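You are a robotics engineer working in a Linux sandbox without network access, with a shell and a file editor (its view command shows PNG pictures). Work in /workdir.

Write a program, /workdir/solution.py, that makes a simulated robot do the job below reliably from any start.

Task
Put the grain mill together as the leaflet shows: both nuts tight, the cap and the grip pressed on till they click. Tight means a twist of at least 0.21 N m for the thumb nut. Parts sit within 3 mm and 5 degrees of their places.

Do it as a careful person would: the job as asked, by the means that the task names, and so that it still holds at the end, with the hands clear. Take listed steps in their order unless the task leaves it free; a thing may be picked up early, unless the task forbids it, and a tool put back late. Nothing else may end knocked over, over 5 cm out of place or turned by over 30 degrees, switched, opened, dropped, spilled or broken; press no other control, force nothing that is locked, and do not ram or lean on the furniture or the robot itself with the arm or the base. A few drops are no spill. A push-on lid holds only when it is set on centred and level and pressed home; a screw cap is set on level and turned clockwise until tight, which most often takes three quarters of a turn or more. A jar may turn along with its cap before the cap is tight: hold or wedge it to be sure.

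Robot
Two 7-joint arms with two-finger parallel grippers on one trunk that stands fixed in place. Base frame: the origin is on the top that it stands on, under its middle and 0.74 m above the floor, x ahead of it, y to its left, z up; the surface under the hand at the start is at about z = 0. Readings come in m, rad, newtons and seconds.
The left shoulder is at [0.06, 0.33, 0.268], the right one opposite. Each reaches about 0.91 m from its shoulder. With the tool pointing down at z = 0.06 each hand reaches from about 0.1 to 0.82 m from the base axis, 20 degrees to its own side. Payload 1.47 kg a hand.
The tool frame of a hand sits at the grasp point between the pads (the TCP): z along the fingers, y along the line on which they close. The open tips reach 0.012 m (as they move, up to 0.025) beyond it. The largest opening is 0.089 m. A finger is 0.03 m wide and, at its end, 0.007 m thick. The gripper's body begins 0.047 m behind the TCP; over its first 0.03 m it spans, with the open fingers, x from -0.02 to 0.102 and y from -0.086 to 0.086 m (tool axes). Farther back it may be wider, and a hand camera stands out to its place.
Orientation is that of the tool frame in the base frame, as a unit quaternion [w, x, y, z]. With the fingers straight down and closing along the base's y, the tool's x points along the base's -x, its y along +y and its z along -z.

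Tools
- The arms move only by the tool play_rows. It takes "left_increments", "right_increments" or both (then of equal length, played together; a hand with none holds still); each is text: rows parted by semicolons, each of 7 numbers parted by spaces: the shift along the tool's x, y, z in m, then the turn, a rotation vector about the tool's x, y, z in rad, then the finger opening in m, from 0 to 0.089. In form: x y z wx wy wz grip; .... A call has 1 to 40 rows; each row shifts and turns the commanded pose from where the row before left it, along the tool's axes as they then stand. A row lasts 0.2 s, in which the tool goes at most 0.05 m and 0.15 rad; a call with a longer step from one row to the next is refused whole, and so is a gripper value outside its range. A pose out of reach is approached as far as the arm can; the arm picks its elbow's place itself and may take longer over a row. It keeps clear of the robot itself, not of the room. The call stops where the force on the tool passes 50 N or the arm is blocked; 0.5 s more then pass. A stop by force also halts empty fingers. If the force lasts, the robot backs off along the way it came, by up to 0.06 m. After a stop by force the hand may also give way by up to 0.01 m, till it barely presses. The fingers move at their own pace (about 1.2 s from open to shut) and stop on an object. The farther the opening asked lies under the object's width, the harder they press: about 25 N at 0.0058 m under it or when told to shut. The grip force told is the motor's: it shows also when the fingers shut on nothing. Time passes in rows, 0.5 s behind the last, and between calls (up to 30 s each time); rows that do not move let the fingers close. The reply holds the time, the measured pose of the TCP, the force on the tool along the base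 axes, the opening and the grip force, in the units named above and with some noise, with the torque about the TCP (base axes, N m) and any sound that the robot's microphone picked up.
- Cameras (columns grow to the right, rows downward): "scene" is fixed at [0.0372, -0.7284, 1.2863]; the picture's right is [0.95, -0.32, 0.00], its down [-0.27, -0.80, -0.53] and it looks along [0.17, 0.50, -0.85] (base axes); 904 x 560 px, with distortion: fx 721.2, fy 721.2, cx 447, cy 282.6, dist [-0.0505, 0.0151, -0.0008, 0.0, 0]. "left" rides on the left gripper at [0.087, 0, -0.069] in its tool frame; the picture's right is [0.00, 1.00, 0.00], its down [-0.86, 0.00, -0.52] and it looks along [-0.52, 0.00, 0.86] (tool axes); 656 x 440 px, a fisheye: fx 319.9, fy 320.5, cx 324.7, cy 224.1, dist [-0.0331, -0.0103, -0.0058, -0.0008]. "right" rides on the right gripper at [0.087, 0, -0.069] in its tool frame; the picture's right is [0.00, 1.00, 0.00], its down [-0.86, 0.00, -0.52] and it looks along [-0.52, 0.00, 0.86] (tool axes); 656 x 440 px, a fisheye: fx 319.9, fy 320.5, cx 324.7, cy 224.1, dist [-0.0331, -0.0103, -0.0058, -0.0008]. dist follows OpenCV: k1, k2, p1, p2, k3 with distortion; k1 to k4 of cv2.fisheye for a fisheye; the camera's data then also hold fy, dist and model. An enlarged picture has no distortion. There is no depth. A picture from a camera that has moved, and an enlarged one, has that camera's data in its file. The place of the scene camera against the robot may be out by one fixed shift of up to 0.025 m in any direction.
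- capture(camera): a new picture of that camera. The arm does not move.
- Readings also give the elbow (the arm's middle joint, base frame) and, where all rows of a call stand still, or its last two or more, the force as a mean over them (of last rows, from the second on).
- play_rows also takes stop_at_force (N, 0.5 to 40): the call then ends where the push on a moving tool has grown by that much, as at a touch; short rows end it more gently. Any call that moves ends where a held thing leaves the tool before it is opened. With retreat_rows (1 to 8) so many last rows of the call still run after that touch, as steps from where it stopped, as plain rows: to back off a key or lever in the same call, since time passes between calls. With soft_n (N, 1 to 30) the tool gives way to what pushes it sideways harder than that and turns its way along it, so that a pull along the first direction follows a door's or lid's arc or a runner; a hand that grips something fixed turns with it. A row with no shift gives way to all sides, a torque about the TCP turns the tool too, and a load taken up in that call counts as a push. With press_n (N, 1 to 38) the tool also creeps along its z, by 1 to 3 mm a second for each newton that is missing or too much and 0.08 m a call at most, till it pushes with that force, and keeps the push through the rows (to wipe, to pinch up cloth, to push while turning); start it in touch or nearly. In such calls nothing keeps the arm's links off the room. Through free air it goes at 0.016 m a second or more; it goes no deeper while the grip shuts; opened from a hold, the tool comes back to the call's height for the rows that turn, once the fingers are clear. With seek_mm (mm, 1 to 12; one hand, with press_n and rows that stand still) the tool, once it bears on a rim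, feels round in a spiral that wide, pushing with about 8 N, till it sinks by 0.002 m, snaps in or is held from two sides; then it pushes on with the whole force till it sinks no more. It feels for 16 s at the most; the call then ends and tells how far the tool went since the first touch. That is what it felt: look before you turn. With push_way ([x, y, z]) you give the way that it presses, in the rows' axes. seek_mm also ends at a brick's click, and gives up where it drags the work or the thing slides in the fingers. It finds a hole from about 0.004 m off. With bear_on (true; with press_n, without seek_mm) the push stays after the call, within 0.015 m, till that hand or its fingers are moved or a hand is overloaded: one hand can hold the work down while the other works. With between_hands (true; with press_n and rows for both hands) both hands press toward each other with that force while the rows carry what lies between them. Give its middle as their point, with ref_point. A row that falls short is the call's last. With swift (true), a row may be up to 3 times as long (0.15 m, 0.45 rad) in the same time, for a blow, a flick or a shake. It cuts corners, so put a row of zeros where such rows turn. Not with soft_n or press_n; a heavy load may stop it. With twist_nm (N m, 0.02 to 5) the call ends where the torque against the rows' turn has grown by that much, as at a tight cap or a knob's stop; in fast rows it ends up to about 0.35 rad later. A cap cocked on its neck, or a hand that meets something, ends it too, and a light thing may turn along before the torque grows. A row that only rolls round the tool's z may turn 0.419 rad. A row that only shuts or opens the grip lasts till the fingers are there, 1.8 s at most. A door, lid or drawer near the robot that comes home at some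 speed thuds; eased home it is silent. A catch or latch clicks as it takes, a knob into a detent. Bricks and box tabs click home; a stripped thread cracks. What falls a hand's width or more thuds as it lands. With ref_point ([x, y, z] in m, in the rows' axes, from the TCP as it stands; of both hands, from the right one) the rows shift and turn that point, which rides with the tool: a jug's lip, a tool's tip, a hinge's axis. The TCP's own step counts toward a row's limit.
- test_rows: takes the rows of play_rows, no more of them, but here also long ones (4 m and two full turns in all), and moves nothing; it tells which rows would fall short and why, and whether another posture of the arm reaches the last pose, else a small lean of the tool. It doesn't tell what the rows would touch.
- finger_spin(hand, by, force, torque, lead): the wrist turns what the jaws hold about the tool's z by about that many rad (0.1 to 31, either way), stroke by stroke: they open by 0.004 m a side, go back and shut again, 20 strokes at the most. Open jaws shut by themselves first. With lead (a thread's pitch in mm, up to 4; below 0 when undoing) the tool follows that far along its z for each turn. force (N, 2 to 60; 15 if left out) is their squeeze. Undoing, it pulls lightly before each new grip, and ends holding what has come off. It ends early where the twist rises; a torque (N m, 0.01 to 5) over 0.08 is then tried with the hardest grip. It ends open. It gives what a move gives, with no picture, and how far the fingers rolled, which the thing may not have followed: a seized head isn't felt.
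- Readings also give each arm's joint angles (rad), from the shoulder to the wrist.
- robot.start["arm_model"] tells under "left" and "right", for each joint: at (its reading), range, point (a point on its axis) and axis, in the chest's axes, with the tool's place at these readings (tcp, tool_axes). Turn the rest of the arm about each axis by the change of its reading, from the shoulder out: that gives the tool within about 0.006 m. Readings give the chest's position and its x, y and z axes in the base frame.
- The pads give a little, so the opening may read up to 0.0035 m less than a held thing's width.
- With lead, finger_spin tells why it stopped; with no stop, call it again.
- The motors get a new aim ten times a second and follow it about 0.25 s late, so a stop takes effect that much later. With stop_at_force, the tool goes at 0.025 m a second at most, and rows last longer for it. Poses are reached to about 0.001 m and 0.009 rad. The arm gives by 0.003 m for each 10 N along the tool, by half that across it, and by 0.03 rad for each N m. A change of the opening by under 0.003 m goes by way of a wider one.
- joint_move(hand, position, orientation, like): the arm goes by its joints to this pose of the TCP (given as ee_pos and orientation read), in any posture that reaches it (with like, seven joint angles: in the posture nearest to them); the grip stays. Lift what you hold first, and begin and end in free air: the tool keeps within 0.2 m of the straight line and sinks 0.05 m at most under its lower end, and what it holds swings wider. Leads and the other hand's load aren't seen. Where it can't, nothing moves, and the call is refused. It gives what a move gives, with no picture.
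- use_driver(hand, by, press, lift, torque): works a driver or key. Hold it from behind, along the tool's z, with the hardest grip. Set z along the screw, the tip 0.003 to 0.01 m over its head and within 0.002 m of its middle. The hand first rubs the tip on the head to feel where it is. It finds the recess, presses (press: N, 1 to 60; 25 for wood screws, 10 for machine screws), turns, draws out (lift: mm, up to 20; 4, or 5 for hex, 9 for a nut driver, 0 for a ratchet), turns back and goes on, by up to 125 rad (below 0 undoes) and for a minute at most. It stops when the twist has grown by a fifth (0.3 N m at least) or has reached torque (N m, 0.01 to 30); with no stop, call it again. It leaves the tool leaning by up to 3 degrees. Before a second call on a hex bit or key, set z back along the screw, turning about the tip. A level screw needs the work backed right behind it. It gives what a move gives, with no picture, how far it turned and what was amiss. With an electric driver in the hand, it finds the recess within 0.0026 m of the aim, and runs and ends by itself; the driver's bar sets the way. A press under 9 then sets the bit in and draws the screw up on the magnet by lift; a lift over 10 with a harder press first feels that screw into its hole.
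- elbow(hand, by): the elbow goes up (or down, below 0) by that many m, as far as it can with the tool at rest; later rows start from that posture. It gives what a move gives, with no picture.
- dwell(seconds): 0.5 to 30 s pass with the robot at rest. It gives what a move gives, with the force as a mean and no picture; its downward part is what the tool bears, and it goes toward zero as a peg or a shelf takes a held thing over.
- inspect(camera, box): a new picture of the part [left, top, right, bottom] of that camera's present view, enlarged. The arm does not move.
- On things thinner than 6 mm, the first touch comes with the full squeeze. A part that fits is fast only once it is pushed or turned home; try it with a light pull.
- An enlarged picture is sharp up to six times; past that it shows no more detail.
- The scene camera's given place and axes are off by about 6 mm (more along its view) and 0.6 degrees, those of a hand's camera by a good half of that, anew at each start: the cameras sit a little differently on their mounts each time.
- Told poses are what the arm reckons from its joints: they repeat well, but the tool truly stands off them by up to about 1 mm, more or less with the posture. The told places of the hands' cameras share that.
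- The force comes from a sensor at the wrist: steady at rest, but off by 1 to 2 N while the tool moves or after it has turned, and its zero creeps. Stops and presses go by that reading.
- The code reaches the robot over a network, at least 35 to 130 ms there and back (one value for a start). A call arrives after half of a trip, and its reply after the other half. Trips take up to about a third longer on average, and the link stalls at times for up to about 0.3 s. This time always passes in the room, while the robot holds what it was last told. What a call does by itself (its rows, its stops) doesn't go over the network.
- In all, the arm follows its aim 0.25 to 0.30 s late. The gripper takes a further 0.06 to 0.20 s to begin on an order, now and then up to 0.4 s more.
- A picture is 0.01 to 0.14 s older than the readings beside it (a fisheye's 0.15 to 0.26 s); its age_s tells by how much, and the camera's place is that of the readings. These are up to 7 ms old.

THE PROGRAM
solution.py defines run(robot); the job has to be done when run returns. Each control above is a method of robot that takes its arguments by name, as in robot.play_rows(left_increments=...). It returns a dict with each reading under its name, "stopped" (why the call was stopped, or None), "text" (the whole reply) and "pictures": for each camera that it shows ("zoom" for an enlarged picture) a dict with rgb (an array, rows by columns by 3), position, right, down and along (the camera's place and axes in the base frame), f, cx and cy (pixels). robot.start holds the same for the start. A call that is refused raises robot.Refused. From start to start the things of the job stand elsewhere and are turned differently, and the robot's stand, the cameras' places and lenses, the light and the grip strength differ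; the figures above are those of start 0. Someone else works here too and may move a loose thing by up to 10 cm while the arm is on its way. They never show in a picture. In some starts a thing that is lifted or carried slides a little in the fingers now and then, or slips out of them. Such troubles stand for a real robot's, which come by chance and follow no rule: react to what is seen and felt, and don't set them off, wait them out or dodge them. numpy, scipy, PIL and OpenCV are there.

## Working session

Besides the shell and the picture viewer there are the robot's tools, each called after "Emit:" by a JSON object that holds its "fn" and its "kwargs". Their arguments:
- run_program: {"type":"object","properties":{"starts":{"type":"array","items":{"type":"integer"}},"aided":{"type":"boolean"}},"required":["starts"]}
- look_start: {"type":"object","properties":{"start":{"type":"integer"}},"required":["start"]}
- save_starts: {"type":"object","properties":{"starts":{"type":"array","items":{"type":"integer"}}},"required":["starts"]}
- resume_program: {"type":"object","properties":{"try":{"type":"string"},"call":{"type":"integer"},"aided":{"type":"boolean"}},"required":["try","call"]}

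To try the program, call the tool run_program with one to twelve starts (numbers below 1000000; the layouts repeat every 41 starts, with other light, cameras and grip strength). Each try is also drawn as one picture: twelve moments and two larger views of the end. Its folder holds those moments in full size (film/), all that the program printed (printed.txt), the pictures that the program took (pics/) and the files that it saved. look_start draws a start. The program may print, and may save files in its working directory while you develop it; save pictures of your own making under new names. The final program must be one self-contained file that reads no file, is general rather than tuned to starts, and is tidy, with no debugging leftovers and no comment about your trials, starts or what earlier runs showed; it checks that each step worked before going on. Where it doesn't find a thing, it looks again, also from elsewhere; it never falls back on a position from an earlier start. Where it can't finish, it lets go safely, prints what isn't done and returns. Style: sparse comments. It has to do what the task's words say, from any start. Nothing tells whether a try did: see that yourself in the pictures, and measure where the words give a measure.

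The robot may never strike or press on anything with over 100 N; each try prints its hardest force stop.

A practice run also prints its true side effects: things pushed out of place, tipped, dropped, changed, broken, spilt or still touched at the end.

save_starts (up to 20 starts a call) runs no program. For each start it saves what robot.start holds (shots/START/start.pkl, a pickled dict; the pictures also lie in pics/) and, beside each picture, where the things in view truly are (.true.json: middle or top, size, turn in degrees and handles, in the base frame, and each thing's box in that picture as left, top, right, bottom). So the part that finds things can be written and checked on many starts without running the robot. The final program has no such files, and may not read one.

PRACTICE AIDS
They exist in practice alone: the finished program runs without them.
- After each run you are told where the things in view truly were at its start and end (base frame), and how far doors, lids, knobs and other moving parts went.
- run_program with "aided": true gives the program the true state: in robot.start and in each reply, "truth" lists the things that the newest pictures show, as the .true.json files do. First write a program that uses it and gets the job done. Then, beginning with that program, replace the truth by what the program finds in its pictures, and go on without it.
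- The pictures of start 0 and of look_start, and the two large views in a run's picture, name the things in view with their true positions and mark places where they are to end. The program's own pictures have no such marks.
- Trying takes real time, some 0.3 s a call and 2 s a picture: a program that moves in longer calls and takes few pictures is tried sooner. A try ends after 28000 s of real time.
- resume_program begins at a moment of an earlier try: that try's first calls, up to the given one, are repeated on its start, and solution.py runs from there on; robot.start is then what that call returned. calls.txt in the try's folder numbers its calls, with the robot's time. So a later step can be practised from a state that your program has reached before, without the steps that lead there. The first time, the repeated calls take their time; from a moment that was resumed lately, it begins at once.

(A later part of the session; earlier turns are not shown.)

```bash
cd /workdir && cat src/c_parts.py src/d_vision.py
```

```text
# ---------------------------------------------------------------- the gripper

DOWN = np.diag([-1.0, 1.0, -1.0, 1.0])
MOUNT = shift(87, 0, -69) @ turn(y=-31.13) @ turn(z=90)
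OPEN = 89.0


def hand_at(point, yaw=0.0, tilt=0.0):
    """Fingers down, the camera toward -x at yaw 0; tilt leans the hand to the camera's side."""
    return shift(*point) @ turn(z=yaw) @ DOWN @ turn(y=-tilt)


def tip_reach(opening):
    return np.sqrt(55 ** 2 - (opening / 2 - 9.5) ** 2) - 30.4


@functools.lru_cache(None)
def gripper(opening):
    """The gripper's solids in the tool frame."""
    pad, tip = opening / 2, tip_reach(opening)
    knuckle = np.interp(opening, [0, 30, 89], [56, 67, 87])
    back = np.interp(opening, [0, 30, 89], [-36, -43, -67])
    cube = shift(92, 0, -83.5) @ turn(y=-31)
    blocks = [np.vstack([corners((-20, 30), (-50, 50), (-47,)), corners((-38, 38), (-44, 44), (-150,))]),
              corners((-58, -25), (-18, 18), (-122, -82)),
              apply(cube, corners((-13, 13), (-13, 13), (-13, 13))),
              apply(cube, corners((-70, -13), (-6, 6), (-9, 3)))]
    for mirror in np.array([(1, 1, 1), (1, -1, 1)]):
        blocks += [corners((-15.5, 15.5), (pad, pad + 7), (tip - 38, tip)) * mirror,
                   corners((-9, 9), (pad + 7, pad + 14), (tip - 40, tip - 10)) * mirror,
                   np.vstack([corners((-14, 14), (pad + 2, pad + 20), (tip - 39,)),
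                              corners((-11, 11), (knuckle - 52, knuckle), (back + 4,))]) * mirror,
                   corners((-8, 8), (45, knuckle), (back - 20, back + 4)) * mirror]
    shape = Shape()
    for block in blocks:
        shape.solid(block)
    return shape


def clasp(width, tip, yaw=0.0, tilt=0.0, x=0.0, y=0.0, inset=9.0):
    """Tool pose for gripping round the upright line at x, y, the fingers' lowest corner at height tip."""
    hand = hand_at((x, y, tip), yaw, tilt) @ shift(-15 * np.sign(tilt), 0, -tip_reach(width))
    return shift(*apply(turn(z=yaw), (-inset * np.sign(tilt), 0, 0))) @ hand


@dataclass(eq=False)
class Grasp:
    pose: np.ndarray
    width: float
    cost: float = 0.0
    rest: np.ndarray = None  # how the part lies once it is set down, if not in the usual way

    @property
    def opening(self):
        return min(OPEN, round(self.width + 12))


# ---------------------------------------------------------------- the parts
# The mill's frame lies on the table under the spindle: x along the rods, y away from the drawer.

UPRIGHT = np.eye(4)
SIDE, OVER = (0, 90), (0, 180)


@dataclass(eq=False)
class Part:
    name: str
    shape: Shape
    face: float               # height of the face by which it is searched for
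    colour: str
    probes: np.ndarray        # points that show that colour
    period: float = 0.0       # turn after which it looks the same; 0 if round
    grasps: list = ()         # with which it can be fitted
    holds: list = ()          # further ones, good for moving it to a better spot
    seat: np.ndarray = None   # its place in the mill's frame
    gates: tuple = (0,)       # heights over the seat at which it meets a step of its mate, highest first
    rests: tuple = (UPRIGHT,)  # how it can lie on the table, the usual way first
    waists: tuple = ()        # where to grip it once it has fallen over, if not round its middle
    hues: tuple = None        # its colours when it stands, lies and is upside down, if they differ
    mark: tuple = None        # a further colour and its points, where only that tells its two ends apart
    pose: np.ndarray = None   # None while it is missing
    last: np.ndarray = None   # where it lay before it went missing
    strayed: bool = False     # it has gone missing, so it may lie in any way and on anything
    fitted: bool = False

    @property
    def turns(self):
        return [turn(z=a) for a in np.arange(0, 360, self.period or 15)]

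    def hue(self, pose):
        return self.hues[round(lean(pose) / 90)] if self.hues else self.colour

    def alike(self, pose):
        """The poses in which it looks and lies the same."""
        return [pose @ t for t in self.turns if (pose @ t)[2, :3] @ pose[2, :3] > 0.97]

    def nearest(self, pose, other):
        """Of the poses that look like pose, the one that is turned least against other."""
        return max((pose @ t for t in self.turns), key=lambda p: np.trace(other[:3, :3].T @ p[:3, :3]))

    def lose(self):
        self.last = self.last if self.pose is None else self.pose
        self.pose, self.fitted, self.strayed = None, False, True

    def bottom(self, pose):
        return apply(pose, self.shape.hull)[:, 2].min()

    def lying(self, x, y, yaw=0.0, rest=None):
        pose = shift(x, y) @ turn(z=yaw) @ (self.rests[0] if rest is None else rest)
        return shift(z=-self.bottom(pose)) @ pose

    def flat(self, pose):
        """Of the ways in which it can lie, the one that is nearest to pose."""
        pairs = itertools.product([pose @ t for t in self.turns], self.rests)
        pose, rest = max(pairs, key=lambda pair: pair[0][2, :3] @ pair[1][2, :3])
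        return self.lying(0, 0, heading(pose @ inv(rest)), rest)

    def focus(self, pose):
        """The point over its middle at the height of the outline that shows from above."""
        x, y, z = self.shape.cloud.mean(0) * (self.period == 360, self.period == 360, 1)
        return apply(pose, (x, y, self.face if upright(pose) else z if lean(pose) < 135 else 0))

    def spins(self, pose, arc):
        """The pose in all headings, so close together that the rim moves by arc from one to the next."""
        pivot, period = self.focus(pose), self.period if abs(pose[2, 2]) > 0.9 else 360
        reach = norm((apply(pose, self.shape.hull) - pivot)[:, :2], axis=1).max()
        count = int(np.radians(period) * reach / arc) + 1
        return [spun(pose, pivot, yaw) for yaw in np.linspace(0, period, count, endpoint=False)]

    def girth_grasps(self, waist, axle, toward, floors, cost, rest):
        """The grasp that closes along axle, if it fits. floors: (up, gap) that the fingers keep over the table."""
        hand = shift(*waist)
        hand[:3, :3] = np.c_[np.cross(axle, toward), axle, toward]
        for up, gap in floors:
            tips = apply(hand, corners(both(15.5), (0,), (10,))) @ up
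            hand = shift(*up * max(0, (self.shape.hull @ up).min() + gap - tips.min())) @ hand
        x, y, z = apply(inv(hand), self.shape.cloud).T
        across = y[(abs(x) < 15.5) & (abs(y) < 50) & (z < 10)]
        width = np.ptp(across) if len(across) else 0
        if width < 5 or abs(across).max() > 41:
            return []
        pads = [corners(range(-15, 16), (y,), range(10)) for y in (across.min(), across.max())]
        contacts = [pad[self.shape.distance(apply(hand, pad)) < 0.3] for pad in pads]
        bite = min(np.minimum(15.5 - abs(c[:, 0]), 10 - c[:, 2]).max(initial=0) for c in contacts)
        hand = hand @ shift(0, across.min() + width / 2, 10 - tip_reach(width))
        grasp = Grasp(hand, width, cost + 2 * max(0, 6 - bite), rest)
        gap = gripper(grasp.opening).distance(apply(inv(hand), self.shape.cloud)).min()
        return [grasp] * bool(gap > 1 and bite >= 3)

    def turnings(self, pose):
        """Grasps by which it is tipped a quarter turn toward upright."""
        up, grasps = pose[2, :3] if lean(pose) < 135 else np.array([0, 0, -1.0]), []
        rests = [rest for rest in self.rests if 40 < lean(pose) - lean(rest) < 140]
        for rest, waist, side in itertools.product(rests, self.waists or [self.shape.middle], both(1)):
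            axle = unit(np.cross(up, rest[2, :3].round()))
            floors = [(up, 1.5), (rest[2, :3], 1.5 if upright(rest) and self.shape.high[2] > 19 else -4.3)]
            for angle in (36, 45, 54):
                grasps += self.girth_grasps(waist, side * axle, -apply(turn(*axle * angle), up), floors, 0, rest)
        return grasps

    def shiftings(self, pose):
        """Grasps by which it is moved as it lies."""
        up, grasps, rest = pose[2, :3], [], shift(*-self.focus(pose)) @ pose
        axles = [side * unit(axle) for axle in np.cross(up, np.eye(3)) if norm(axle) > 0.7 for side in both(1)]
        for axle, waist in itertools.product(axles[:4 if up[2] > -0.7 else 1], self.waists or [self.shape.middle]):
            for angle, back in itertools.product((1, -1, 20, -20, 40, -40, 56, -56), (0, 10)):
                point = waist + back * np.sign(angle) * np.cross(axle, up)
                toward = -apply(turn(*axle * angle), up)
                grasps += self.girth_grasps(point, axle, toward, [(up, 1.5)], 14 + back / 5, rest)
        return grasps


def upright(pose):
    return lean(pose) < 40


def fallen(shape, *tips):
    return [turn(*tip) @ shift(*-shape.middle) for tip in tips]


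def both(value):
    return -value, value


def sheet(xs, ys, z, n=6):
    return corners(np.linspace(*xs, n), np.linspace(*ys, n), (z,))


def leaning(width, tip, tilts, yaws=(0,), cost=0.0, **where):
    return [Grasp(clasp(width, tip, yaw, tilt, **where), width, cost + abs(tilt) / 10)
            for yaw in yaws for tilt in tilts]


def side_holds(width, tip, top, yaws=(0,)):
    """Grasps for a part that lies close to something; its sides are upright from tip to top."""
    holds = leaning(width, tip, [0], yaws)
    for tilt, (share, cost) in itertools.product((-20, 20, -40, 40, -58), ((0.3, 0), (0.65, 2))):
        inset = min(32 * share, share * (top - tip) / np.tan(np.radians(abs(tilt))))
        holds += leaning(width, tip, [tilt], yaws, cost, inset=inset)
    return holds


RODS = both(72)
DECK = 62


def make_mill():
    s = Shape().frame(both(94.8), both(65), DECK - 0.3, 16).box(both(95), both(65), (0, DECK - 0.3))
    s.circle(8.15, DECK).box(both(95), (-100, -65), (0, 8)).line((-42, -65, 48), (42, -65, 48))
    for side in both(1):
        s.drum(3.9, DECK, 187, 72 * side, n=12).circle(3.1, 188, 72 * side, n=16)
        s.circle(3.15, DECK, 22 * side, -23.4, 12)
        s.box(both(11), sorted((26.5 * side, 30 * side)), (DECK, DECK + 5))
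        s.box(sorted((95 * side, 117 * side)), both(11), (0, 4))
        s.line((42 * side, -65, 8), (42 * side, -65, 48), 5)
    return Part('mill', s, DECK, 'wood', sheet(both(88), both(58), DECK, 8), 360)


def make_rack():
    s = Shape().frame(both(119.2), both(84.5), 8, 16).box(both(119.2), both(84.5), (0, 8))
    s.frame((27.4, 42.5), (-70.8, -48), 26, 3).box((27, 43), (-71, -48), (8, 26))
    for x, y, r, top in ((-40.5, -59.3, 3, 24), (0, 0, 3.5, 24), (75, 0, 3.5, 24), (-85, 0, 11, 34)):
        s.drum(r, 8, top, x, y, n=0)
    for x in both(45):
        s.box((x - 5, x + 5), (41, 79), (8, 20))
    return Part('rack', s, 8, 'wood', sheet(both(110), (-76, 30), 8, 8), 360,
                mark=('green', sheet(both(60), (54, 66), 31, 4)))


def make_drawer():
    s = Shape().frame(both(40), both(57.7), 36.3, 12).frame(both(35.7), both(53.1), 36.3, 10)
    s.frame(both(40), both(57.6), 0).box(both(40), both(57.6), (0, 36.3))
    s.frame(both(3.9), (-83.6, -57.7), 33.6, 4).box(both(3.9), (-83.6, -57), (13, 33.6))
    grasps = []
    for width, x, cost in ((80.5, 0, 0), (4.5, -37.8, 2), (4.5, 37.8, 2)):
        grasps += leaning(width, 12, (0, -25, 25), both(90), cost, x=x, y=-15, inset=14)
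        grasps += leaning(width, 16, (-45, 42), both(90), cost, x=x, y=-15, inset=6)
    return Part('meal drawer', s, 36.3, 'wood', sheet(both(34), both(52), 34), 360, grasps, (),
                shift(0, -2.7, 8), mark=('red', sheet(both(1.5), (-80, -63), 32, 3)))


def make_bush():
    s = Shape().circle(10.55, 24).circle(6.27, 24, n=24).circle(5.3, 23, n=24).circle(7.9, 0, n=24)
    s.drum(10.95, 12, 23).drum(7.92, 0, 12).circle(5.3, 0, n=24).circle(10.95, 12, n=24)
    return Part('bearing bush', s, 24, 'brass', np.vstack([ring(9, 22), ring(9, 14)]), 0,
                [Grasp(clasp(22, 13.5), 22)], side_holds(22, 8, 23), shift(z=50), (12,),
                (UPRIGHT, *fallen(s, SIDE, OVER)))


def make_bed():
    rim = ring(28.95, 18, n=48)
    curved = rim[abs(rim[:, 1]) < 25]
    s = Shape()
    for z in (0, 18):
        s.circle(11.6, z).edge(curved - (0, 0, z), np.cross([0, 0, 1], curved))
        for y in both(26):
            s.line((-13, y, z), (13, y, z))
    for a, y in itertools.product(range(0, 360, 30), both(0.67)):
        s.line(*apply(turn(z=a) @ shift(18.66, 2.08, 18) @ turn(z=22), [(-5, y, 0), (5, y, 0)]), 2)
    rim[:, 1] = rim[:, 1].clip(-26, 26)
    s.solid(np.vstack([rim, rim - (0, 0, 18)]))
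    yaws = range(45, 136, 15)
    grasps = [Grasp(clasp(58, 3, yaw), 58) for yaw in yaws]
    return Part('bed stone', s, 18, 'grey', ring(20, 18), 180, grasps,
                side_holds(58, 2, 16, yaws) + side_holds(52, 2, 16), shift(z=DECK), (12, 5),
                (UPRIGHT, *fallen(s, (90, 0), OVER)))


def make_spindle():
    s = Shape().circle(2.25, 159, n=12).drum(3, 150, 158).box(both(3.5), both(3.5), (121, 147), 8)
    s.drum(5, 74, 119, n=10).box(both(5), both(5), (31, 70), 10)
    s.circle(9.35, 30.4).circle(9.45, 24).drum(9.5, 24, 30.4, n=2).drum(5, 1, 24).circle(5, 1, n=24)
    s.frame(both(5), both(5), 30.5, 4)
    grasps = leaning(7, 122.5, (0, -20, 20), inset=10)
    return Part('spindle', s, 140, '', corners((0,), (0,), range(5, 150, 6)), 90, grasps, (), shift(z=50), (24,),
                (UPRIGHT, *fallen(s, (0, 93))), [(0, 0, 62), (0, 0, 54), (0, 0, 130)], ('', 'grey'))


def make_runner():
    s = Shape().frame(both(5.28), both(5.28), 20, 6).circle(28.3, 20).circle(28.7, 0).drum(28.95, 0, 19)
    s.circle(29, 7).circle(29, 13).frame(both(5.28), both(5.28), 0, 4)
    for x, y in ((17, 0), (0, 17), (-17, 0), (0, -17)):
        s.circle(3.45, 20, x, y, 8)
    yaws = range(0, 90, 10)
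    grasps = [Grasp(clasp(58, 1.5, yaw, 35), 58) for yaw in yaws]
    return Part('runner stone', s, 20, 'wood', np.vstack([ring(24, 18), ring(11, 18)]), 90, grasps,
                side_holds(58, 2, 18, range(0, 90, 15)), shift(z=80.5), (128, 118, 90, 43),
                (UPRIGHT, *fallen(s, SIDE, OVER)), hues=('wood', 'wood', 'grey'))


def make_worm():
    s = Shape().frame(both(5.25), both(5.25), 22).circle(10.95, 22).circle(11.4, 0).drum(11.9, 0, 21)
    yaws = range(0, 90, 10)
    grasps = [Grasp(clasp(23, 1.5, yaw, 33), 23) for yaw in yaws]
    return Part('feed worm', s, 22, 'red', np.vstack([ring(9, 21), ring(9, 10)]), 90, grasps,
                side_holds(23, 3, 21, range(0, 90, 15)), shift(z=100.5), (108, 98, 70, 23),
                (UPRIGHT, *fallen(s, SIDE)))


def make_case():
    s = Shape().circle(32.85, 54).circle(37.9, 54).circle(38, 0).drum(37.9, 0, 54)
    for side in both(1):
        s.circle(4.65, 8, 72 * side, n=12).line((86 * side, -12, 8), (86 * side, 12, 8), 4)
        s.box(sorted((36 * side, 86 * side)), both(12), (0, 8))
        for y, z in itertools.product(both(12), (0, 8)):
            s.line((36 * side, y, z), (86 * side, y, z), 6)
    grasps = [Grasp(clasp(76, 18, 90, 35, inset=13), 76)]
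    probes = np.vstack([ring(35.5, 53), sheet((42, 64), both(7), 7, 3), sheet((-64, -42), both(7), 7, 3)])
    return Part('stone case', s, 54, 'green', probes, 180, grasps,
                side_holds(76, 22, 50, range(0, 180, 15)), shift(z=DECK), (126,))


def make_hopper():
    s = Shape().circle(51.45, 46, n=48).circle(56, 46, n=48).circle(32.5, 0)
    s.drum(37.7, 8, 46, top=55.9, n=10).drum(32.5, 0, 8, n=2)
    wall = shift(51.3, 0, 46) @ turn(y=25.5)
    grasps = [Grasp(wall @ clasp(9, -24, yaw), 9) for yaw in both(90)]
    return Part('grain hopper', s, 46, 'wood', np.vstack([ring(52, 43), ring(40, 32)]), 0, grasps, (),
                shift(z=108), (101, 8))


def make_pillar(x):
    s = Shape().circle(8.6, 90, n=24).circle(5.63, 90, n=16).circle(4.4, 88.7, n=16).circle(8.8, 0, n=24)
    s.circle(5.63, 0, n=16).circle(4.4, 0, n=16).drum(9, 0, 88.7, n=22)
    grasps = [Grasp(clasp(18, 68) @ shift(aside), 18) for aside in both(4)]
    grasps += leaning(18, 64, both(20), inset=8)
    return Part('pillar', s, 90, '', corners(both(4), both(4), range(5, 90, 10)), 0, grasps, (), shift(x, 0, 70), (118,),
                (UPRIGHT, *fallen(s, SIDE)), hues=('', 'grey'))


def make_bridge():
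    s = Shape().frame(both(85.8), both(11.9), 12, 10).circle(5.63, 12, n=16).box(both(86), both(12), (0, 12))
    for x, y in zip(RODS, both(11.9)):
        s.circle(4.55, 12, x, n=16).line((-86, y, 12), (86, y, 12), 14).line((-86, y, 0), (86, y, 0), 14)
    grasps = [Grasp(clasp(24, tip, yaw), 24, tip + 2) for yaw in (0, 180) for tip in (-2, 1.5)]
    return Part('bridge bar', s, 12, 'green', sheet(both(80), both(8), 11), 180, grasps, (),
                shift(z=160), (49, 39, 28, 11))


def make_nut(x):
    s = Shape().circle(13.4, 15).circle(5.06, 15, n=20).circle(4.35, 14.1, n=20).circle(13.8, 5.2)
    s.drum(14.1, 5.2, 14.1).drum(7.5, 0, 5.2, n=3).circle(7.1, 0, n=24).circle(5.06, 0, n=20)
    return Part('thumb nut', s, 15, 'brass', np.vstack([ring(11, 14), ring(12, 7)]), 0,
                [Grasp(clasp(28, 2), 28)], side_holds(28, 1.5, 14), shift(x, 0, 172), (16, 8),
                (UPRIGHT, *fallen(s, SIDE, OVER)))


def make_crank():
    s = Shape().frame(both(3.75), both(3.75), 26, 5).circle(10.75, 26).circle(10.6, 0).drum(11, 0, 25.4)
    s.drum(4, 26, 43, 75).circle(3.15, 43.7, 75, n=12).box((0, 85.4), both(7.8), (18.5, 25.5))
    s.line((85.4, -7, 25.5), (85.4, 7, 25.5), 5).frame(both(3.75), both(3.75), 0, 5)
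    for y, z in itertools.product(both(7.8), (18.5, 25.5)):
        s.line((8, y, z), (85, y, z), 12)
    grasps = [Grasp(clasp(22, 8, yaw), 22) for yaw in (0, 180)]
    grasps += [Grasp(clasp(15.6, 15, yaw, x=28), 15.6, 1.5) for yaw in (0, 180)]
    holds = leaning(15.6, 12, (-20, 20, -40, 36, -58), (0, 180), x=32, inset=4)
    holds += leaning(8, 27.5, (0, -22, 22, -42), range(0, 360, 20), 4, x=75, inset=5)
    probes = np.vstack([sheet((12, 66), both(4), 25), ring(8, 25, n=8)])
    rests = [turn(y=pitch) @ turn(x=roll) for pitch, roll in ((14, 0), (2.2, 90), (2.2, -90), (-12.1, 180))]
    waists = [(32, 0, 22), (0, 0, 3), (0, 0, 7), (75, 0, 39), (75, 0, 41), (75, 0, 43)]
    return Part('crank', s, 26, 'red', probes, 360, grasps, holds, shift(z=172), (37, 27), rests, waists)


def make_cap():
    s = Shape().circle(10.8, 14.7, n=48).circle(11, 9.8).circle(10.7, 0).circle(3.2, 0).drum(10.95, 0, 14.7)
    return Part('spindle cap', s, 14.7, 'black', ring(8, 12), 0, [Grasp(clasp(22, 2), 22)],
                side_holds(22, 1.5, 14.7), shift(z=200), (9,), (UPRIGHT, *fallen(s, SIDE, OVER)))


def make_grip():
    s = Shape().circle(11, 0).circle(5, 0, n=16).circle(11, 17).circle(14.4, 34).circle(13.7, 41.5)
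    s.drum(11, 0, 17).drum(11, 17, 34, top=14.4).drum(14.4, 34, 41, top=13.8, n=3)
    s.drum(13.8, 41, 46.5, top=11, n=2).drum(11, 46.5, 49, top=4.5, n=2)
    return Part('crank grip', s, 38, 'wood', np.vstack([ring(10, 38), ring(4, 38, n=4)]), 0,
                [Grasp(clasp(28.5, 18), 28.5)], side_holds(28.5, 14, 34), shift(75, 0, 198), (18,),
                (UPRIGHT, *fallen(s, (0, 84.3))))


# ---------------------------------------------------------------- vision

def ramp(values, low, high):
    return np.clip((values - low) / (high - low), 0, 1)


def colour_cast(rgb):
    """The camera's tint, taken from the grey table and walls."""
    log = np.log(rgb[:300:2, 80:-80:2].reshape(-1, 3) + 16.0)
    log -= log.mean(1, keepdims=True)
    cast = np.median(log, axis=0)
    for share in (70, 55, 40):
        away = norm(log - cast, axis=1)
        cast = np.median(log[away <= np.percentile(away, share)], axis=0)
    return cast


class View:
    """A hand camera's picture, with the pose of the hand that took it."""

    def __init__(self, picture, arm):
        self.arm, self.tool, self.fingers = arm, arm.pose.copy(), gripper(round(arm.width))
        self.lens = picture
        self.load = [(arm.load.shape, arm.pose @ arm.hold)] if arm.load else []
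        self.size = np.array(picture['rgb'].shape[1::-1])
        self.log = cv2.GaussianBlur(np.log(picture['rgb'].astype(np.float32) + 16), (0, 0), 0.8)
        self.grain = max(0.012, 1.5 * float(np.median(norm(self.log[2::4, ::4] - self.log[:-2:4, ::4], axis=2))))

    @property
    def camera(self):
        return self.tool @ self.arm.mount

    def pixels(self, points):
        return project(self.lens, apply(inv(self.camera), points))

    def edges(self, shape, pose, blockers=()):
        """The edge points and tangents of shape that this picture can show, in the shape's frame."""
        eye = self.camera[:3, 3]
        points, tangents, seen = shape.outline(apply(inv(pose), eye))
        world = apply(pose, points)
        uv = self.pixels(world)
        seen = seen & ((uv > 4) & (uv < self.size - 5)).all(1)
        load = [held for held in self.load if held[0] is not shape]
        for solid, place in ((shape, pose), (self.fingers, self.tool), *load, *blockers):
            back = inv(place)
            seen &= ~solid.hides(apply(back, eye), apply(back, world), 0.25 if solid is not self.fingers else -0.3)
        return points[seen], tangents[seen]

    def steps(self, uv, normals, reach):
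        """Offsets (px) and strengths of the changes of colour across each edge point."""
        along = np.arange(-reach - 2, reach + 3)
        grid = uv[:, None] + along[:, None] * normals[:, None]
        side = normals[:, None, ::-1] * (1, -1)
        profile = np.mean([sample(self.log, grid + k * side) for k in (-3, -1.5, 0, 1.5, 3)], axis=0)
        slope = norm(profile[:, 2:] - profile[:, :-2], axis=2) / 2
        a, b, c = slope[:, :-2], slope[:, 1:-1], slope[:, 2:]
        peak = (b >= a) & (b > c)
        offsets = along[2:-2] + peak * 0.5 * (a - c) / np.minimum(a - 2 * b + c, -1e-9)
        return offsets, peak * b * b / (b * b + self.grain ** 2)

    def tint(self, colour, log):
        """How much each pixel has the named colour, 0 to 1."""
        red, green, blue = np.moveaxis(log - self.arm.cast, -1, 0)
        a, b = red - green, green - blue
        if colour == 'wood':
            return ramp(a, 0.06, 0.12) * ramp(b, 0.06, 0.12) * ramp(b - 2.2 * a, 0.2, 0.05)
        if colour == 'brass':
            return ramp(b - 1.5 * a, 0.03, 0.15) * ramp(a, -0.12, -0.04) * ramp(b, 0.08, 0.2)
        if colour == 'red':
            return ramp(a - 2 * abs(b), 0.1, 0.25)
        if colour == 'green':
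            return ramp(-a, 0.08, 0.16)
        neutral = ramp(np.hypot(a, b), 0.25, 0.15)
        if colour == 'black':
            return neutral * ramp(np.median(self.log[::8, ::8, 1]) - green, 0.05, 0.4)
        return neutral if colour == 'grey' else np.ones_like(a)

    def colour_match(self, colour, points):
        points = points[~self.fingers.hides(self.arm.mount[:3, 3], apply(inv(self.tool), points))]
        return float(self.tint(colour, sample(self.log, self.pixels(points)[None])).mean()) if len(points) else 0.5


def project(lens, points):
    across = np.maximum(norm(points[..., :2], axis=-1, keepdims=True), 1e-9)
    angle = np.arctan2(across, points[..., 2:])
    if lens.get('model') == 'fisheye':
        bent = angle * np.polyval([*lens['dist'][::-1], 1], np.minimum(angle, 1.1) ** 2)
    else:
        bent = np.tan(np.minimum(angle, 1.5))
    return points[..., :2] * (bent / across) * (lens['f'], lens.get('fy', lens['f'])) + (lens['cx'], lens['cy'])


def sample(image, uv):
    return cv2.remap(image, uv.astype(np.float32), None, cv2.INTER_LINEAR, borderMode=cv2.BORDER_REPLICATE)


def search(view, part, poses, reach, cell, count=3):
    """Slides each of the poses over the table by up to reach; gives the best (score, pose) pairs."""
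    eye, centre = view.camera[:3, 3], part.focus(poses[0])
    wide, radius = reach > 60, norm((apply(poses[0], part.shape.hull) - centre)[:, :2], axis=1).max()
    margin = int(1.3 * radius / cell) + 4 + (0 if wide else int(20 / cell))
    span = np.arange(-margin - int(reach / cell), margin + int(reach / cell) + 1) * cell
    plane = centre + np.stack(np.broadcast_arrays(span[None], span[:, None], 0), -1)
    coarse = cell * view.lens['f'] / norm(centre - eye)
    patch = sample(cv2.GaussianBlur(view.log, (0, 0), max(0.3, 0.35 * coarse)), view.pixels(plane))
    gy, gx = np.gradient(patch, axis=(0, 1))
    energy = (gx * gx + gy * gy).sum(2) + 0.06 ** 2
    field = np.dstack([(gx * gx - gy * gy).sum(2) / energy, 2 * (gx * gy).sum(2) / energy,
                       view.tint(part.hue(poses[0]), patch)]).astype(np.float32)

    def flatten(points):
        flat = points if wide else eye + (points - eye) * (centre[2] - eye[2]) / (points[:, 2:] - eye[2])
        return (flat - centre)[:, :2] / cell + margin

    best, which = -9.0, 0
    for index, pose in enumerate(poses):
        if wide and not upright(pose):
            above = apply(inv(pose), centre + (0, 0, 1000))
            points, tangents, seen = part.shape.outline(above)
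            seen &= ~part.shape.hides(above, points)
            points, tangents, probes = points[seen], tangents[seen], part.probes
        elif wide:
            level = abs(part.shape.points[:, 2] - part.face) < 4.5
            points, tangents = part.shape.points[level], part.shape.tangents[level]
            probes = part.probes[abs(part.probes[:, 2] - part.face) < 15]
        else:
            (points, tangents), probes = view.edges(part.shape, pose), part.probes
        at = flatten(apply(pose, points))
        tx, ty = unit(flatten(apply(pose, points + 0.1 * tangents)) - at).T
        kernel = np.zeros((2 * margin + 1, 2 * margin + 1, 3), np.float32)
        for where, values in ((at, np.c_[ty * ty - tx * tx, -2 * tx * ty, 0 * tx]),
                              (flatten(apply(pose, probes)), np.tile((0, 0, 1), (len(probes), 1)))):
            inside = (abs(where - margin) < margin).all(1)
            u, v = where[inside].round().astype(int).T
            np.add.at(kernel, (v, u), values[inside] * 0.5 / max(8, len(u)))
        score = cv2.matchTemplate(field, kernel, cv2.TM_CCORR)
        best, which = np.maximum(best, score), np.where(score > best, index, which)
    found = []
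    for _ in range(count):
        v, u = np.unravel_index(best.argmax(), best.shape)
        found.append((float(best[v, u]), shift(span[u + margin], span[v + margin]) @ poses[which[v, u]]))
        cv2.circle(best, (int(u), int(v)), int((20 if wide else 3) / cell) + 1, -9.0, -1)
    return found


def contrast(views, bright, dark, offsets):
    """The offset at which the bright points stand out most against the dark ones, with its score."""
    score = 0
    for view in views:
        a, b = (sample(view.log, view.pixels(offsets[:, None] + p)) - view.arm.cast for p in (bright, dark))
        score = score + np.tanh(4 * (a.min(2) - b.min(2))).mean(1) / len(views)
    return score.max(), offsets[score.argmax()]


def adjust(sights, model, spread, widths):
    """Least squares on edges. sights: (view, points, tangents); model(values) gives each sight's pose in
    its camera; spread: how far each value is expected to stray from 0; widths: search widths in mm.
    Gives the values and, for each sight, the share of its edges that were met."""
    values, spread = np.zeros(len(spread)), np.asarray(spread, float)
    free = np.flatnonzero(spread)
    for width in widths:
        poses = model(values)
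        nudged = [model(values + 0.01 * np.eye(len(values))[i]) for i in free]
        H, g, shares = np.diag(spread[free] ** -2.0), -values[free] / spread[free] ** 2, []
        for k, (view, points, tangents) in enumerate(sights):
            local = apply(poses[k], points)
            uv = project(view.lens, local)
            normals = unit(project(view.lens, apply(poses[k], points + 0.1 * tangents)) - uv)[:, ::-1] * (1, -1)
            scale = view.lens['f'] / np.median(local[:, 2])
            sigma = max(width * scale, 1.0)
            offsets, strengths = view.steps(uv, normals, int(2.5 * sigma) + 1)
            weights = strengths * np.exp(-0.5 * (offsets / sigma) ** 2)
            error, weight = offsets[np.arange(len(uv)), weights.argmax(1)], weights.max(1)
            J = np.array([((project(view.lens, apply(n[k], points)) - uv) * normals).sum(1) / 0.01 for n in nudged])
            trust = weight / max(sigma, 0.3 * scale) ** 2
            H, g = H + (J * trust) @ J.T, g + (J * trust) @ error
            shares.append(float(weight.mean()))
        values[free] += np.linalg.solve(H, g)
    return values, shares


def narrowing(width):
    return np.r_[np.geomspace(width, 0.2, 8), 0.2, 0.2]


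def fit(views, shape, pose, spread, width=1.5, pivot=None, blockers=()):
    """Moves pose till the shape's edges meet the pictures'. spread counts in the frame pivot."""
    pivot = shift(*pose[:3, 3]) if pivot is None else pivot
    sights = [(view, *view.edges(shape, pose, blockers)) for view in views]
    sights = [sight for sight in sights if len(sight[1]) >= 10]
    if not sights:
        return 0.0, pose
    before, after = [inv(sight[0].camera) @ pivot for sight in sights], inv(pivot) @ pose
    values, shares = adjust(sights, lambda v: [b @ twist(v) @ after for b in before], spread, narrowing(width))
    return float(np.mean(shares)), pivot @ twist(values) @ after


def best_of(results):
    return max(results, key=lambda result: result[0])
```

```bash
cd /workdir && cat src/h_eyes.py
```

```text
# ---------------------------------------------------------------- finding things

RACK_PLACES = {'spindle': [shift(-85, 0, 10)], 'pillar': [shift(0, 0, 8), shift(75, 0, 8)],
               'bridge bar': [shift(0, 60, 20)]}
ARC=3.5
LIKELY, SURE = 0.35, 0.58  # scores of a fit: the share of a part's edges that the picture shows


class Eyes:
    """Finds and measures things with the hand cameras."""

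    def __init__(self, room):
        self.room, self.maybes = room, []

    def find_mill(self):
        room, mill = self.room, self.room.mill
        views = [View(arm.lens, arm) for arm in room.arms]
        for x, arm in itertools.product((330, 230, 430, None), room.arms):
            guesses = [search(view, mill, [mill.lying(300, 0, yaw) for yaw in range(-98, -81, 4)], 250, 2.5, 1)[0]
                       for view in views]
            score, guess = best_of(guesses)
            if score > 0.5:
                mill.pose = best_of([fit([view], mill.shape, guess, (9, 9, 0, 0, 0, 2), 3) for view in views])[1]
                return self.find_surroundings(views)
            if x:
                room.travel(cheapest(room.stances(arm, [[hand_at((x, 130 * arm.sign, 400))]])))
                views.append(arm.capture())
        raise Trouble('the base of the mill was not found')

    def find_surroundings(self, views):
        """The two walls show as dark lines at the table's edge, the leaflet by its white margin."""
        room, origin = self.room, self.room.mill.pose[:3, 3]
        for axis, (out, along) in enumerate(itertools.permutations(np.eye(3)[:2])):
            line = np.arange(50, 400, 15)[:, None] * along
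            offsets = origin + np.arange(330, 750, 4)[:, None] * out
            foot = contrast(views, np.vstack([line + 25 * out, line - 25 * out]), np.vstack([line, line]), offsets)[1]
            room.corner[axis] = foot[axis] - 15
            room.fixtures.append((Shape().box((0, 500), both(1500), (0, 1500)),
                                  shift(*room.corner[axis] * out) @ turn(z=90 * axis)))
        margins = [Shape().frame((-grow, 305 + grow), both(214 + grow), 0, 12).points for grow in (-4, 7)]
        offsets = origin + corners(np.arange(120, 290, 5), np.arange(-420, -40, 5), (0,))
        stands = [turn(z=yaw) @ turn(y=-59) for yaw in range(-12, 13, 3)]
        _, foot, stand = best_of([(*contrast(views, *(apply(stand, m) for m in margins), offsets), stand)
                                  for stand in stands])
        room.fixtures.append((Shape().box((0, 315), both(224), (-150, 5)), shift(*foot) @ stand))

    def calibrate(self, arm):
        """Finds how the camera sits on the hand, from views of the mill's base from four sides."""
        room, mill = self.room, self.room.mill
        deck, views = apply(mill.pose, (0, 0, DECK)), []
        for yaw, tilt in ((45, 0), (135, 0), (225, 0), (315, 0), (0, 32)):
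            hands = [(hand_at(deck, yaw + more, tilt), abs(more) / 15) for more in range(-45, 46, 15)]
            legs = [[hand @ shift(z=-back) for back in (230, 170)] for hand, _ in hands]
            costs = [cost + room.crowding(leg, OPEN, room.obstacles()) for leg, (_, cost) in zip(legs, hands)]
            with contextlib.suppress(Trouble):
                stance = cheapest(room.stances(arm, legs, costs))
                views.append(room.go(stance).zoom(deck + (0, 0, 30), 130))
                if yaw in (135, 315):
                    arm.move(stance.leg[1])
                    views.append(arm.zoom(deck + (0, 0, 30), 130))
        self.align(arm, views)

    def align(self, arm, views):
        mill, seen = self.room.mill, []
        level = mill.lying(*mill.pose[:2, 3], heading(mill.pose))
        for view in views:
            guess = search(view, mill, [mill.pose @ turn(z=a) for a in (-1.5, 0, 1.5)], 25, 1.2, 1)[0][1]
            score, pose = fit([view], mill.shape, guess, (5, 5, 4, 1, 1, 2), 2)
            if score > 0.4:
                seen.append((view, inv(view.camera) @ pose))
        marks = corners(both(60), both(40), (DECK, 150))
        spread = (5, 5, 9, 0.6, 0.6, 0.6, 9, 9, 0.3, 0.03, 0.03, 2)

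        def misses(v):
            gaps = [apply(view.tool @ MOUNT @ twist(v[:6]) @ local, marks) - apply(level @ twist(v[6:]), marks)
                    for view, local in seen]
            return np.r_[np.ravel(gaps), v / spread]

        def model(v):
            mount, base = MOUNT @ twist(rough[:6] + v[:6]), level @ twist(rough[6:] + v[6:12])
            return [inv(view.tool @ twist(w) @ mount) @ base for view, w in zip(views, v[12:].reshape(-1, 6))]

        if len(seen) < 4:
            raise Trouble(f'the {arm.side} camera could not be calibrated')
        rough = least_squares(misses, np.zeros(12), loss='soft_l1').x
        arm.mount = MOUNT @ twist(rough[:6])
        sights = [(view, *view.edges(mill.shape, level @ twist(rough[6:]))) for view in views]
        play = [np.repeat((0.15, 0.03), 3) * (1 if lean(view.tool) > 170 else 3) for view in views]
        values = rough + adjust(sights, model, np.r_[spread, np.ravel(play)], narrowing(1))[0][:12]
        arm.mount, mill.pose = MOUNT @ twist(values[:6]), level @ twist(values[6:])
        arm.base = mill.pose

    def look_at(self, point, distance=300.0, side=None):
        """Brings a hand over the point, the camera toward side if one is asked for."""
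        room, obstacles, stances = self.room, self.room.obstacles(), []
        legs, costs = [], []
        for yaw, tilt in itertools.product(range(0, 360, 30), (0, -15, -35, 15)):
            hand = hand_at(point, yaw, tilt) @ shift(z=-distance)
            ray = np.linspace(apply(hand, MOUNT[:3, 3]), point, 20)[:-4]
            cost = room.crowding([hand], OPEN, obstacles) + abs(tilt + 5) / 15
            cost += 5 * (distances(ray, obstacles, 9).min() < 8) + (0 if side is None else abs(wrap(yaw - side)) / 30)
            legs.append([hand])
            costs.append(cost)
        for arm in room.arms:
            stances += [s for s in room.stances(arm, legs, costs) if s.cost < np.inf]
        for stance in sorted(stances, key=lambda s: s.cost + 0.4 * norm(s.q - s.arm.q))[:3]:
            with contextlib.suppress(Trouble):
                return room.go(stance)
        raise Trouble('no hand can look there')

    def judge(self, views, part, guess, width=1.0, propped=False):
        """Fits a loose part that lies flat or is propped up by something. Gives a score and its pose."""
        tip = 1.0 if part.name in RACK_PLACES else 0.1
        spread = (3, 3, 3, 3, 3, 9) if propped else (3, 3, 0.4, tip, tip, 9)
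        pivot = guess if lean(guess) < 5 else shift(*part.focus(guess))
        score, pose = fit(views, part.shape, guess, spread, width, pivot, self.room.obstacles(part))
        for weight, (colour, points) in [(0.6, (part.hue(pose), part.probes))] + [(0.5, part.mark)] * bool(part.mark):
            score *= 1 - weight + weight * max(view.colour_match(colour, apply(pose, points)) for view in views)
        return score, pose

    def examine(self, view, part, guess):
        """The best pose of the part near the guess, in any heading."""
        cell = float(np.clip(part.shape.radius / 45, 0.4, 1.2))
        poses = [pose for _, pose in search(view, part, part.spins(guess, 4 * cell), 10, cell)]
        poses += [pose @ turn(z=180) for pose in poses if part.period == 360 and lean(pose) < 5]
        return best_of([self.judge([view], part, pose, 2.5 * cell) for pose in poses])

    def grounded(self, view, part, pose, point):
        """Shifts the pose to where the part is seen at point and lies on what is under it."""
        middle, ray = apply(pose, part.shape.middle), view.camera[:3, 3] - point
        height = self.room.floor(point) + middle[2] - part.bottom(pose)
        return shift(*point + ray * (height - point[2]) / ray[2] - middle) @ pose

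    def readings(self, view, part, guess):
        """Fits near the guess; for a part that has strayed, in each of the ways in which it can lie."""
        rests = part.rests if part.strayed and part.shape.radius < 60 else ()
        guesses = [guess, *(self.grounded(view, part, rest, apply(guess, part.shape.middle)) for rest in rests)]
        return [self.examine(view, part, pose) for pose in guesses]

    def likeliest(self, views, part, results):
        """A fit counts for more if it rests on more edges."""
        def evidence(result):
            return (result[0] - LIKELY) * sum(len(view.edges(part.shape, result[1])[0]) for view in views) ** 0.5
        return max(results, key=evidence)

    def identify(self, arm, part, guess):
        view = self.close_up(arm, part, guess, 18)
        return self.likeliest([view], part, self.readings(view, part, guess))

    def triangulate(self, views, part, pose):
        """Fits a pose from the first view to all of them, at any height and slope if it does not lie flat."""
        middle = apply(pose, part.shape.middle)
        flat = self.grounded(views[0], part, part.flat(pose), middle)
        results = [self.judge(views, part, start, 1.5) for start in (flat, pose)]
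        crowded = distances(apply(flat, part.shape.cloud), self.room.obstacles(part), 15).min() < 12
        if crowded and best_of(results)[0] < SURE + 0.1:
            ray = unit(views[0].camera[:3, 3] - middle)
            axle = unit(np.cross(ray, pose[:3, np.argmax(part.shape.high - part.shape.low)]))
            for far, pitch in itertools.product(range(-8, 29, 4), range(-20, 21, 5)):
                start = shift(*middle + far * ray) @ turn(*pitch * axle) @ shift(*-middle) @ pose
                if -5 < part.bottom(start) < self.room.floor(middle) + 16:
                    score, propped = self.judge(views, part, start, 2, True)
                    results.append((score - 0.05, propped))
        return best_of(results)

    def verify(self, part, guess):
        """Looks from close by, and from three sides if the part has strayed. Gives a score and its pose."""
        distance = 200 + part.shape.radius / 2
        arm = self.look_at(apply(guess, part.shape.middle), distance)
        views = [self.close_up(arm, part, guess, 18)]
        results, side = self.readings(views[0], part, guess), heading(arm.pose @ DOWN)
        score, pose = self.likeliest(views, part, results)
        if not part.strayed or score < LIKELY:
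            return score, pose
        for further in (120, 240):
            arm = self.look_at(apply(pose, part.shape.middle), distance, side + further)
            views.append(self.close_up(arm, part, pose, 25))
        results = [self.triangulate(views, part, pose) for score, pose in results if score > LIKELY]
        return self.likeliest(views, part, results)

    def free(self, part, pose):
        """False where the part would stand inside something else."""
        others = self.room.obstacles(part, self.room.rack)
        core = part.shape.middle + 0.8 * (part.shape.cloud[::3] - part.shape.middle)
        return np.mean(distances(apply(pose, core), others, 1) < 0) < 0.25 or self.room.on_course(part, pose)

    def in_sight(self, arm, point, *ignored):
        """False if the point is outside the camera's view or behind something."""
        camera, size = arm.pose @ arm.mount, np.array(arm.lens['rgb'].shape[1::-1])
        blockers = [*self.room.obstacles(*ignored), (gripper(round(arm.width)), arm.pose)]
        framed = (abs(project(arm.lens, apply(inv(camera), point)) - size / 2) < size / 2 - 15).all()
        return framed and distances(np.linspace(camera[:3, 3], point, 80)[12:], blockers, 1).min() > 0

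    def hints(self, view, part, centre, reach):
        """Scores and poses of what looks like the part from afar."""
        room, hints = self.room, []
        cell = float(np.clip(part.shape.radius / 25, 1.4, 1.8 if part.strayed else 2.5))
        for rest in part.rests if part.strayed else part.rests[:1]:
            for level in (0, DECK) if part.strayed else (0,):
                poses = part.spins(shift(z=level) @ part.lying(*centre[:2], rest=rest), ARC * cell)
                for score, pose in search(view, part, poses, reach, cell):
                    step = room.floor(part.focus(pose)) - level if part.strayed else 0
                    if abs(step) < 10:
                        hints.append((score, shift(z=step) @ pose))
        if part.strayed and part is next(other for other in room.parts if not other.fitted):
            hints += [(0.5, room.seat(part) @ shift(z=height)) for height in {0, *part.gates}]
        return hints + [(0.6, part.last)] * (part.last is not None)

    def scan(self, arm, centre, reach, wanted):
        """Searches round centre for those of the wanted things that have no pose."""
        view, doubts, known = arm.capture(), [], len(self.maybes)
        hints = [(score, part, pose) for part in wanted if part.pose is None
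                 for score, pose in self.hints(view, part, centre, reach) if score > 0.45]
        for _, part, guess in sorted(hints, key=lambda hint: -hint[0]):
            if part.pose is None and self.free(part, guess) and self.in_sight(arm, part.focus(guess), self.room.rack):
                score, pose = self.identify(arm, part, guess)
                if score > SURE and not part.strayed and self.free(part, pose):
                    self.settle(part, pose)
                elif score > LIKELY:
                    doubts.append((score, part, pose))
        for _, part, guess in sorted(doubts, key=lambda doubt: -doubt[0])[:len(wanted) + 4]:
            checked = any(other is part and norm(part.focus(pose) - part.focus(guess)) < 12
                          for _, other, pose in self.maybes[known:])
            if part.pose is None and self.free(part, guess) and not checked:
                with contextlib.suppress(Trouble):
                    score, pose = self.verify(part, guess)
                    self.maybes.append((score, part, pose))
                    self.accept(SURE if part.strayed else (LIKELY + SURE) / 2)

    def accept(self, least):
        for score, part, pose in sorted(self.maybes, key=lambda maybe: -maybe[0]):
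            if score > least and part.pose is None and self.free(part, pose):
                self.settle(part, pose)

    def settle(self, thing, pose):
        thing.pose = shift(z=max(0, -thing.bottom(pose))) @ pose
        if thing is self.room.rack:
            for name, places in RACK_PLACES.items():
                for part, place in zip((p for p in self.room.parts if p.name == name), places):
                    part.pose = part.pose if part.fitted else pose @ place

    def survey(self, wanted, first=()):
        """Looks over the table, spot by spot and then again from other sides, till all wanted things are found."""
        x, y = self.room.mill.pose[:2, 3]
        spots = [(x + dx, y + dy) for dx, dy in ((20, -280), (-170, -160), (170, -40), (-170, 130), (10, 330),
                                                 (210, 250), (-180, 430), (-150, -450), (140, -450), (240, 450))]
        self.maybes = []
        for side, distance in ((None, 340), (180, 280), (90, 280), (0, 280)):
            for spot in (*first, *spots):
                if all(part.pose is not None for part in wanted):
                    return
                with contextlib.suppress(Trouble):
                    self.scan(self.look_at((*spot[:2], 0), distance, side), spot, 190, wanted)
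            self.accept((LIKELY + SURE) / 2)

    def explore(self):
        room = self.room
        self.find_mill()
        for arm in room.arms:
            self.calibrate(arm)
        self.survey([room.rack, *(part for part in room.parts if part.name not in RACK_PLACES)])

    def review(self, spot):
        """Checks the loose parts round the spot, and searches for all that are missing."""
        room = self.room
        arm = self.look_at((*spot[:2], 0))
        for part in room.loose():
            if norm(part.pose[:2, 3] - spot[:2]) < 190 and self.in_sight(arm, part.focus(part.pose), part):
                try:
                    self.track(arm, part, SURE if part.strayed else LIKELY)
                except Lost:
                    part.lose()
        missing = [part for part in room.parts if part.pose is None]
        places = [part.last[:3, 3] for part in missing if part.last is not None]
        self.survey(missing, [spot, *(place for place in places if norm((place - spot)[:2]) > 80)])

    def close_up(self, arm, part, pose, margin=10.0):
        return arm.zoom(apply(pose, part.shape.middle), 1.1 * part.shape.radius + margin)

    def track(self, arm, part, least=LIKELY):
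        """Measures a loose part anew, as it may have been moved."""
        view = self.close_up(arm, part, part.pose, 15)
        results = [self.judge([view], part, part.pose, 1.5)]
        if results[0][0] < SURE + 0.1:
            results += [self.judge([view], part, shift(*way) @ part.pose, 1.5) for way in ring(2.5, 0, n=6)]
            results.append(self.examine(view, part, part.pose))
        score, pose = best_of(results)
        if score < least:
            raise Lost('it is no longer where it was')
        self.settle(part, part.nearest(pose, part.pose))

    def sight_load(self, arm, wide=True):
        """Measures how the part sits in the fingers: it may have slid down or swung round the pads."""
        part = arm.load
        view, pads = self.close_up(arm, part, arm.pose @ arm.hold), arm.pose @ shift(z=12)
        step = min(4.0, np.degrees(2.5 / norm(apply(arm.hold, part.shape.hull), axis=1).max()))

        def attempt(slide, swing, roll=0):
            start = pads @ shift(*slide) @ turn(roll, swing) @ shift(z=-12) @ arm.hold
            score, pose = fit([view], part.shape, start, (0.7, 0.3, 0.7, 0.3, 1.5, 1.0), 1.2, pads)
            return score - 0.03 * slide.any() - 0.015 * min(2, abs(swing) / step), pose

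        drops, swings = np.arange(0, 10, 3)[:, None] * -arm.pose[2, :3], np.arange(-2, 3) * step
        score, pose = best_of(itertools.starmap(attempt, itertools.product(drops, swings)))
        if wide and score < SURE:
            moves = [*itertools.product(corners(range(-15, 16, 3), (0,), range(0, 25, 3)), 2 * swings),
                     *itertools.product(drops, np.arange(-24, 25, 1.5 * step)),
                     *itertools.product(drops, swings, (-8, -4, 4, 8))]
            better, moved = best_of(itertools.starmap(attempt, moves))
            score, pose = best_of([(score, pose), (better - 0.05, moved)])
        if score > LIKELY:
            arm.hold = inv(arm.pose) @ pose
        return score

    def sight_mill(self, arm, views):
        """Measures where the mill, with all that is on it, stands by this arm's present reckoning."""
        room, mill = self.room, self.room.mill
        score, pose = fit(views, mill.shape, arm.base, (0.7, 0.7, 0.5, 0.05, 0.05, 0.2), 1.2,
                          arm.base @ shift(z=DECK), room.obstacles(mill))
        change = (pose if score > LIKELY + 0.05 else arm.base) @ inv(mill.pose)
        for thing in room.assembly():
            thing.pose = change @ thing.pose
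        return score

    def sight_fitted(self, part, views, spread=(0.5, 0.5, 1.5, 1.5, 1.5, 3)):
        spread = np.multiply(spread, (1, 1, 1, 1, 1, bool(part.period)))
        tilts = [np.eye(4)] + [turn(*way) for way in ring(1.1, 0, n=6) if part.name == 'spindle']
        score, pose = best_of([fit(views, part.shape, part.pose @ tilt, spread, 1.2, part.pose,
                                   self.room.obstacles(part)) for tilt in tilts])
        if score > LIKELY:
            part.pose = pose
        return score
```

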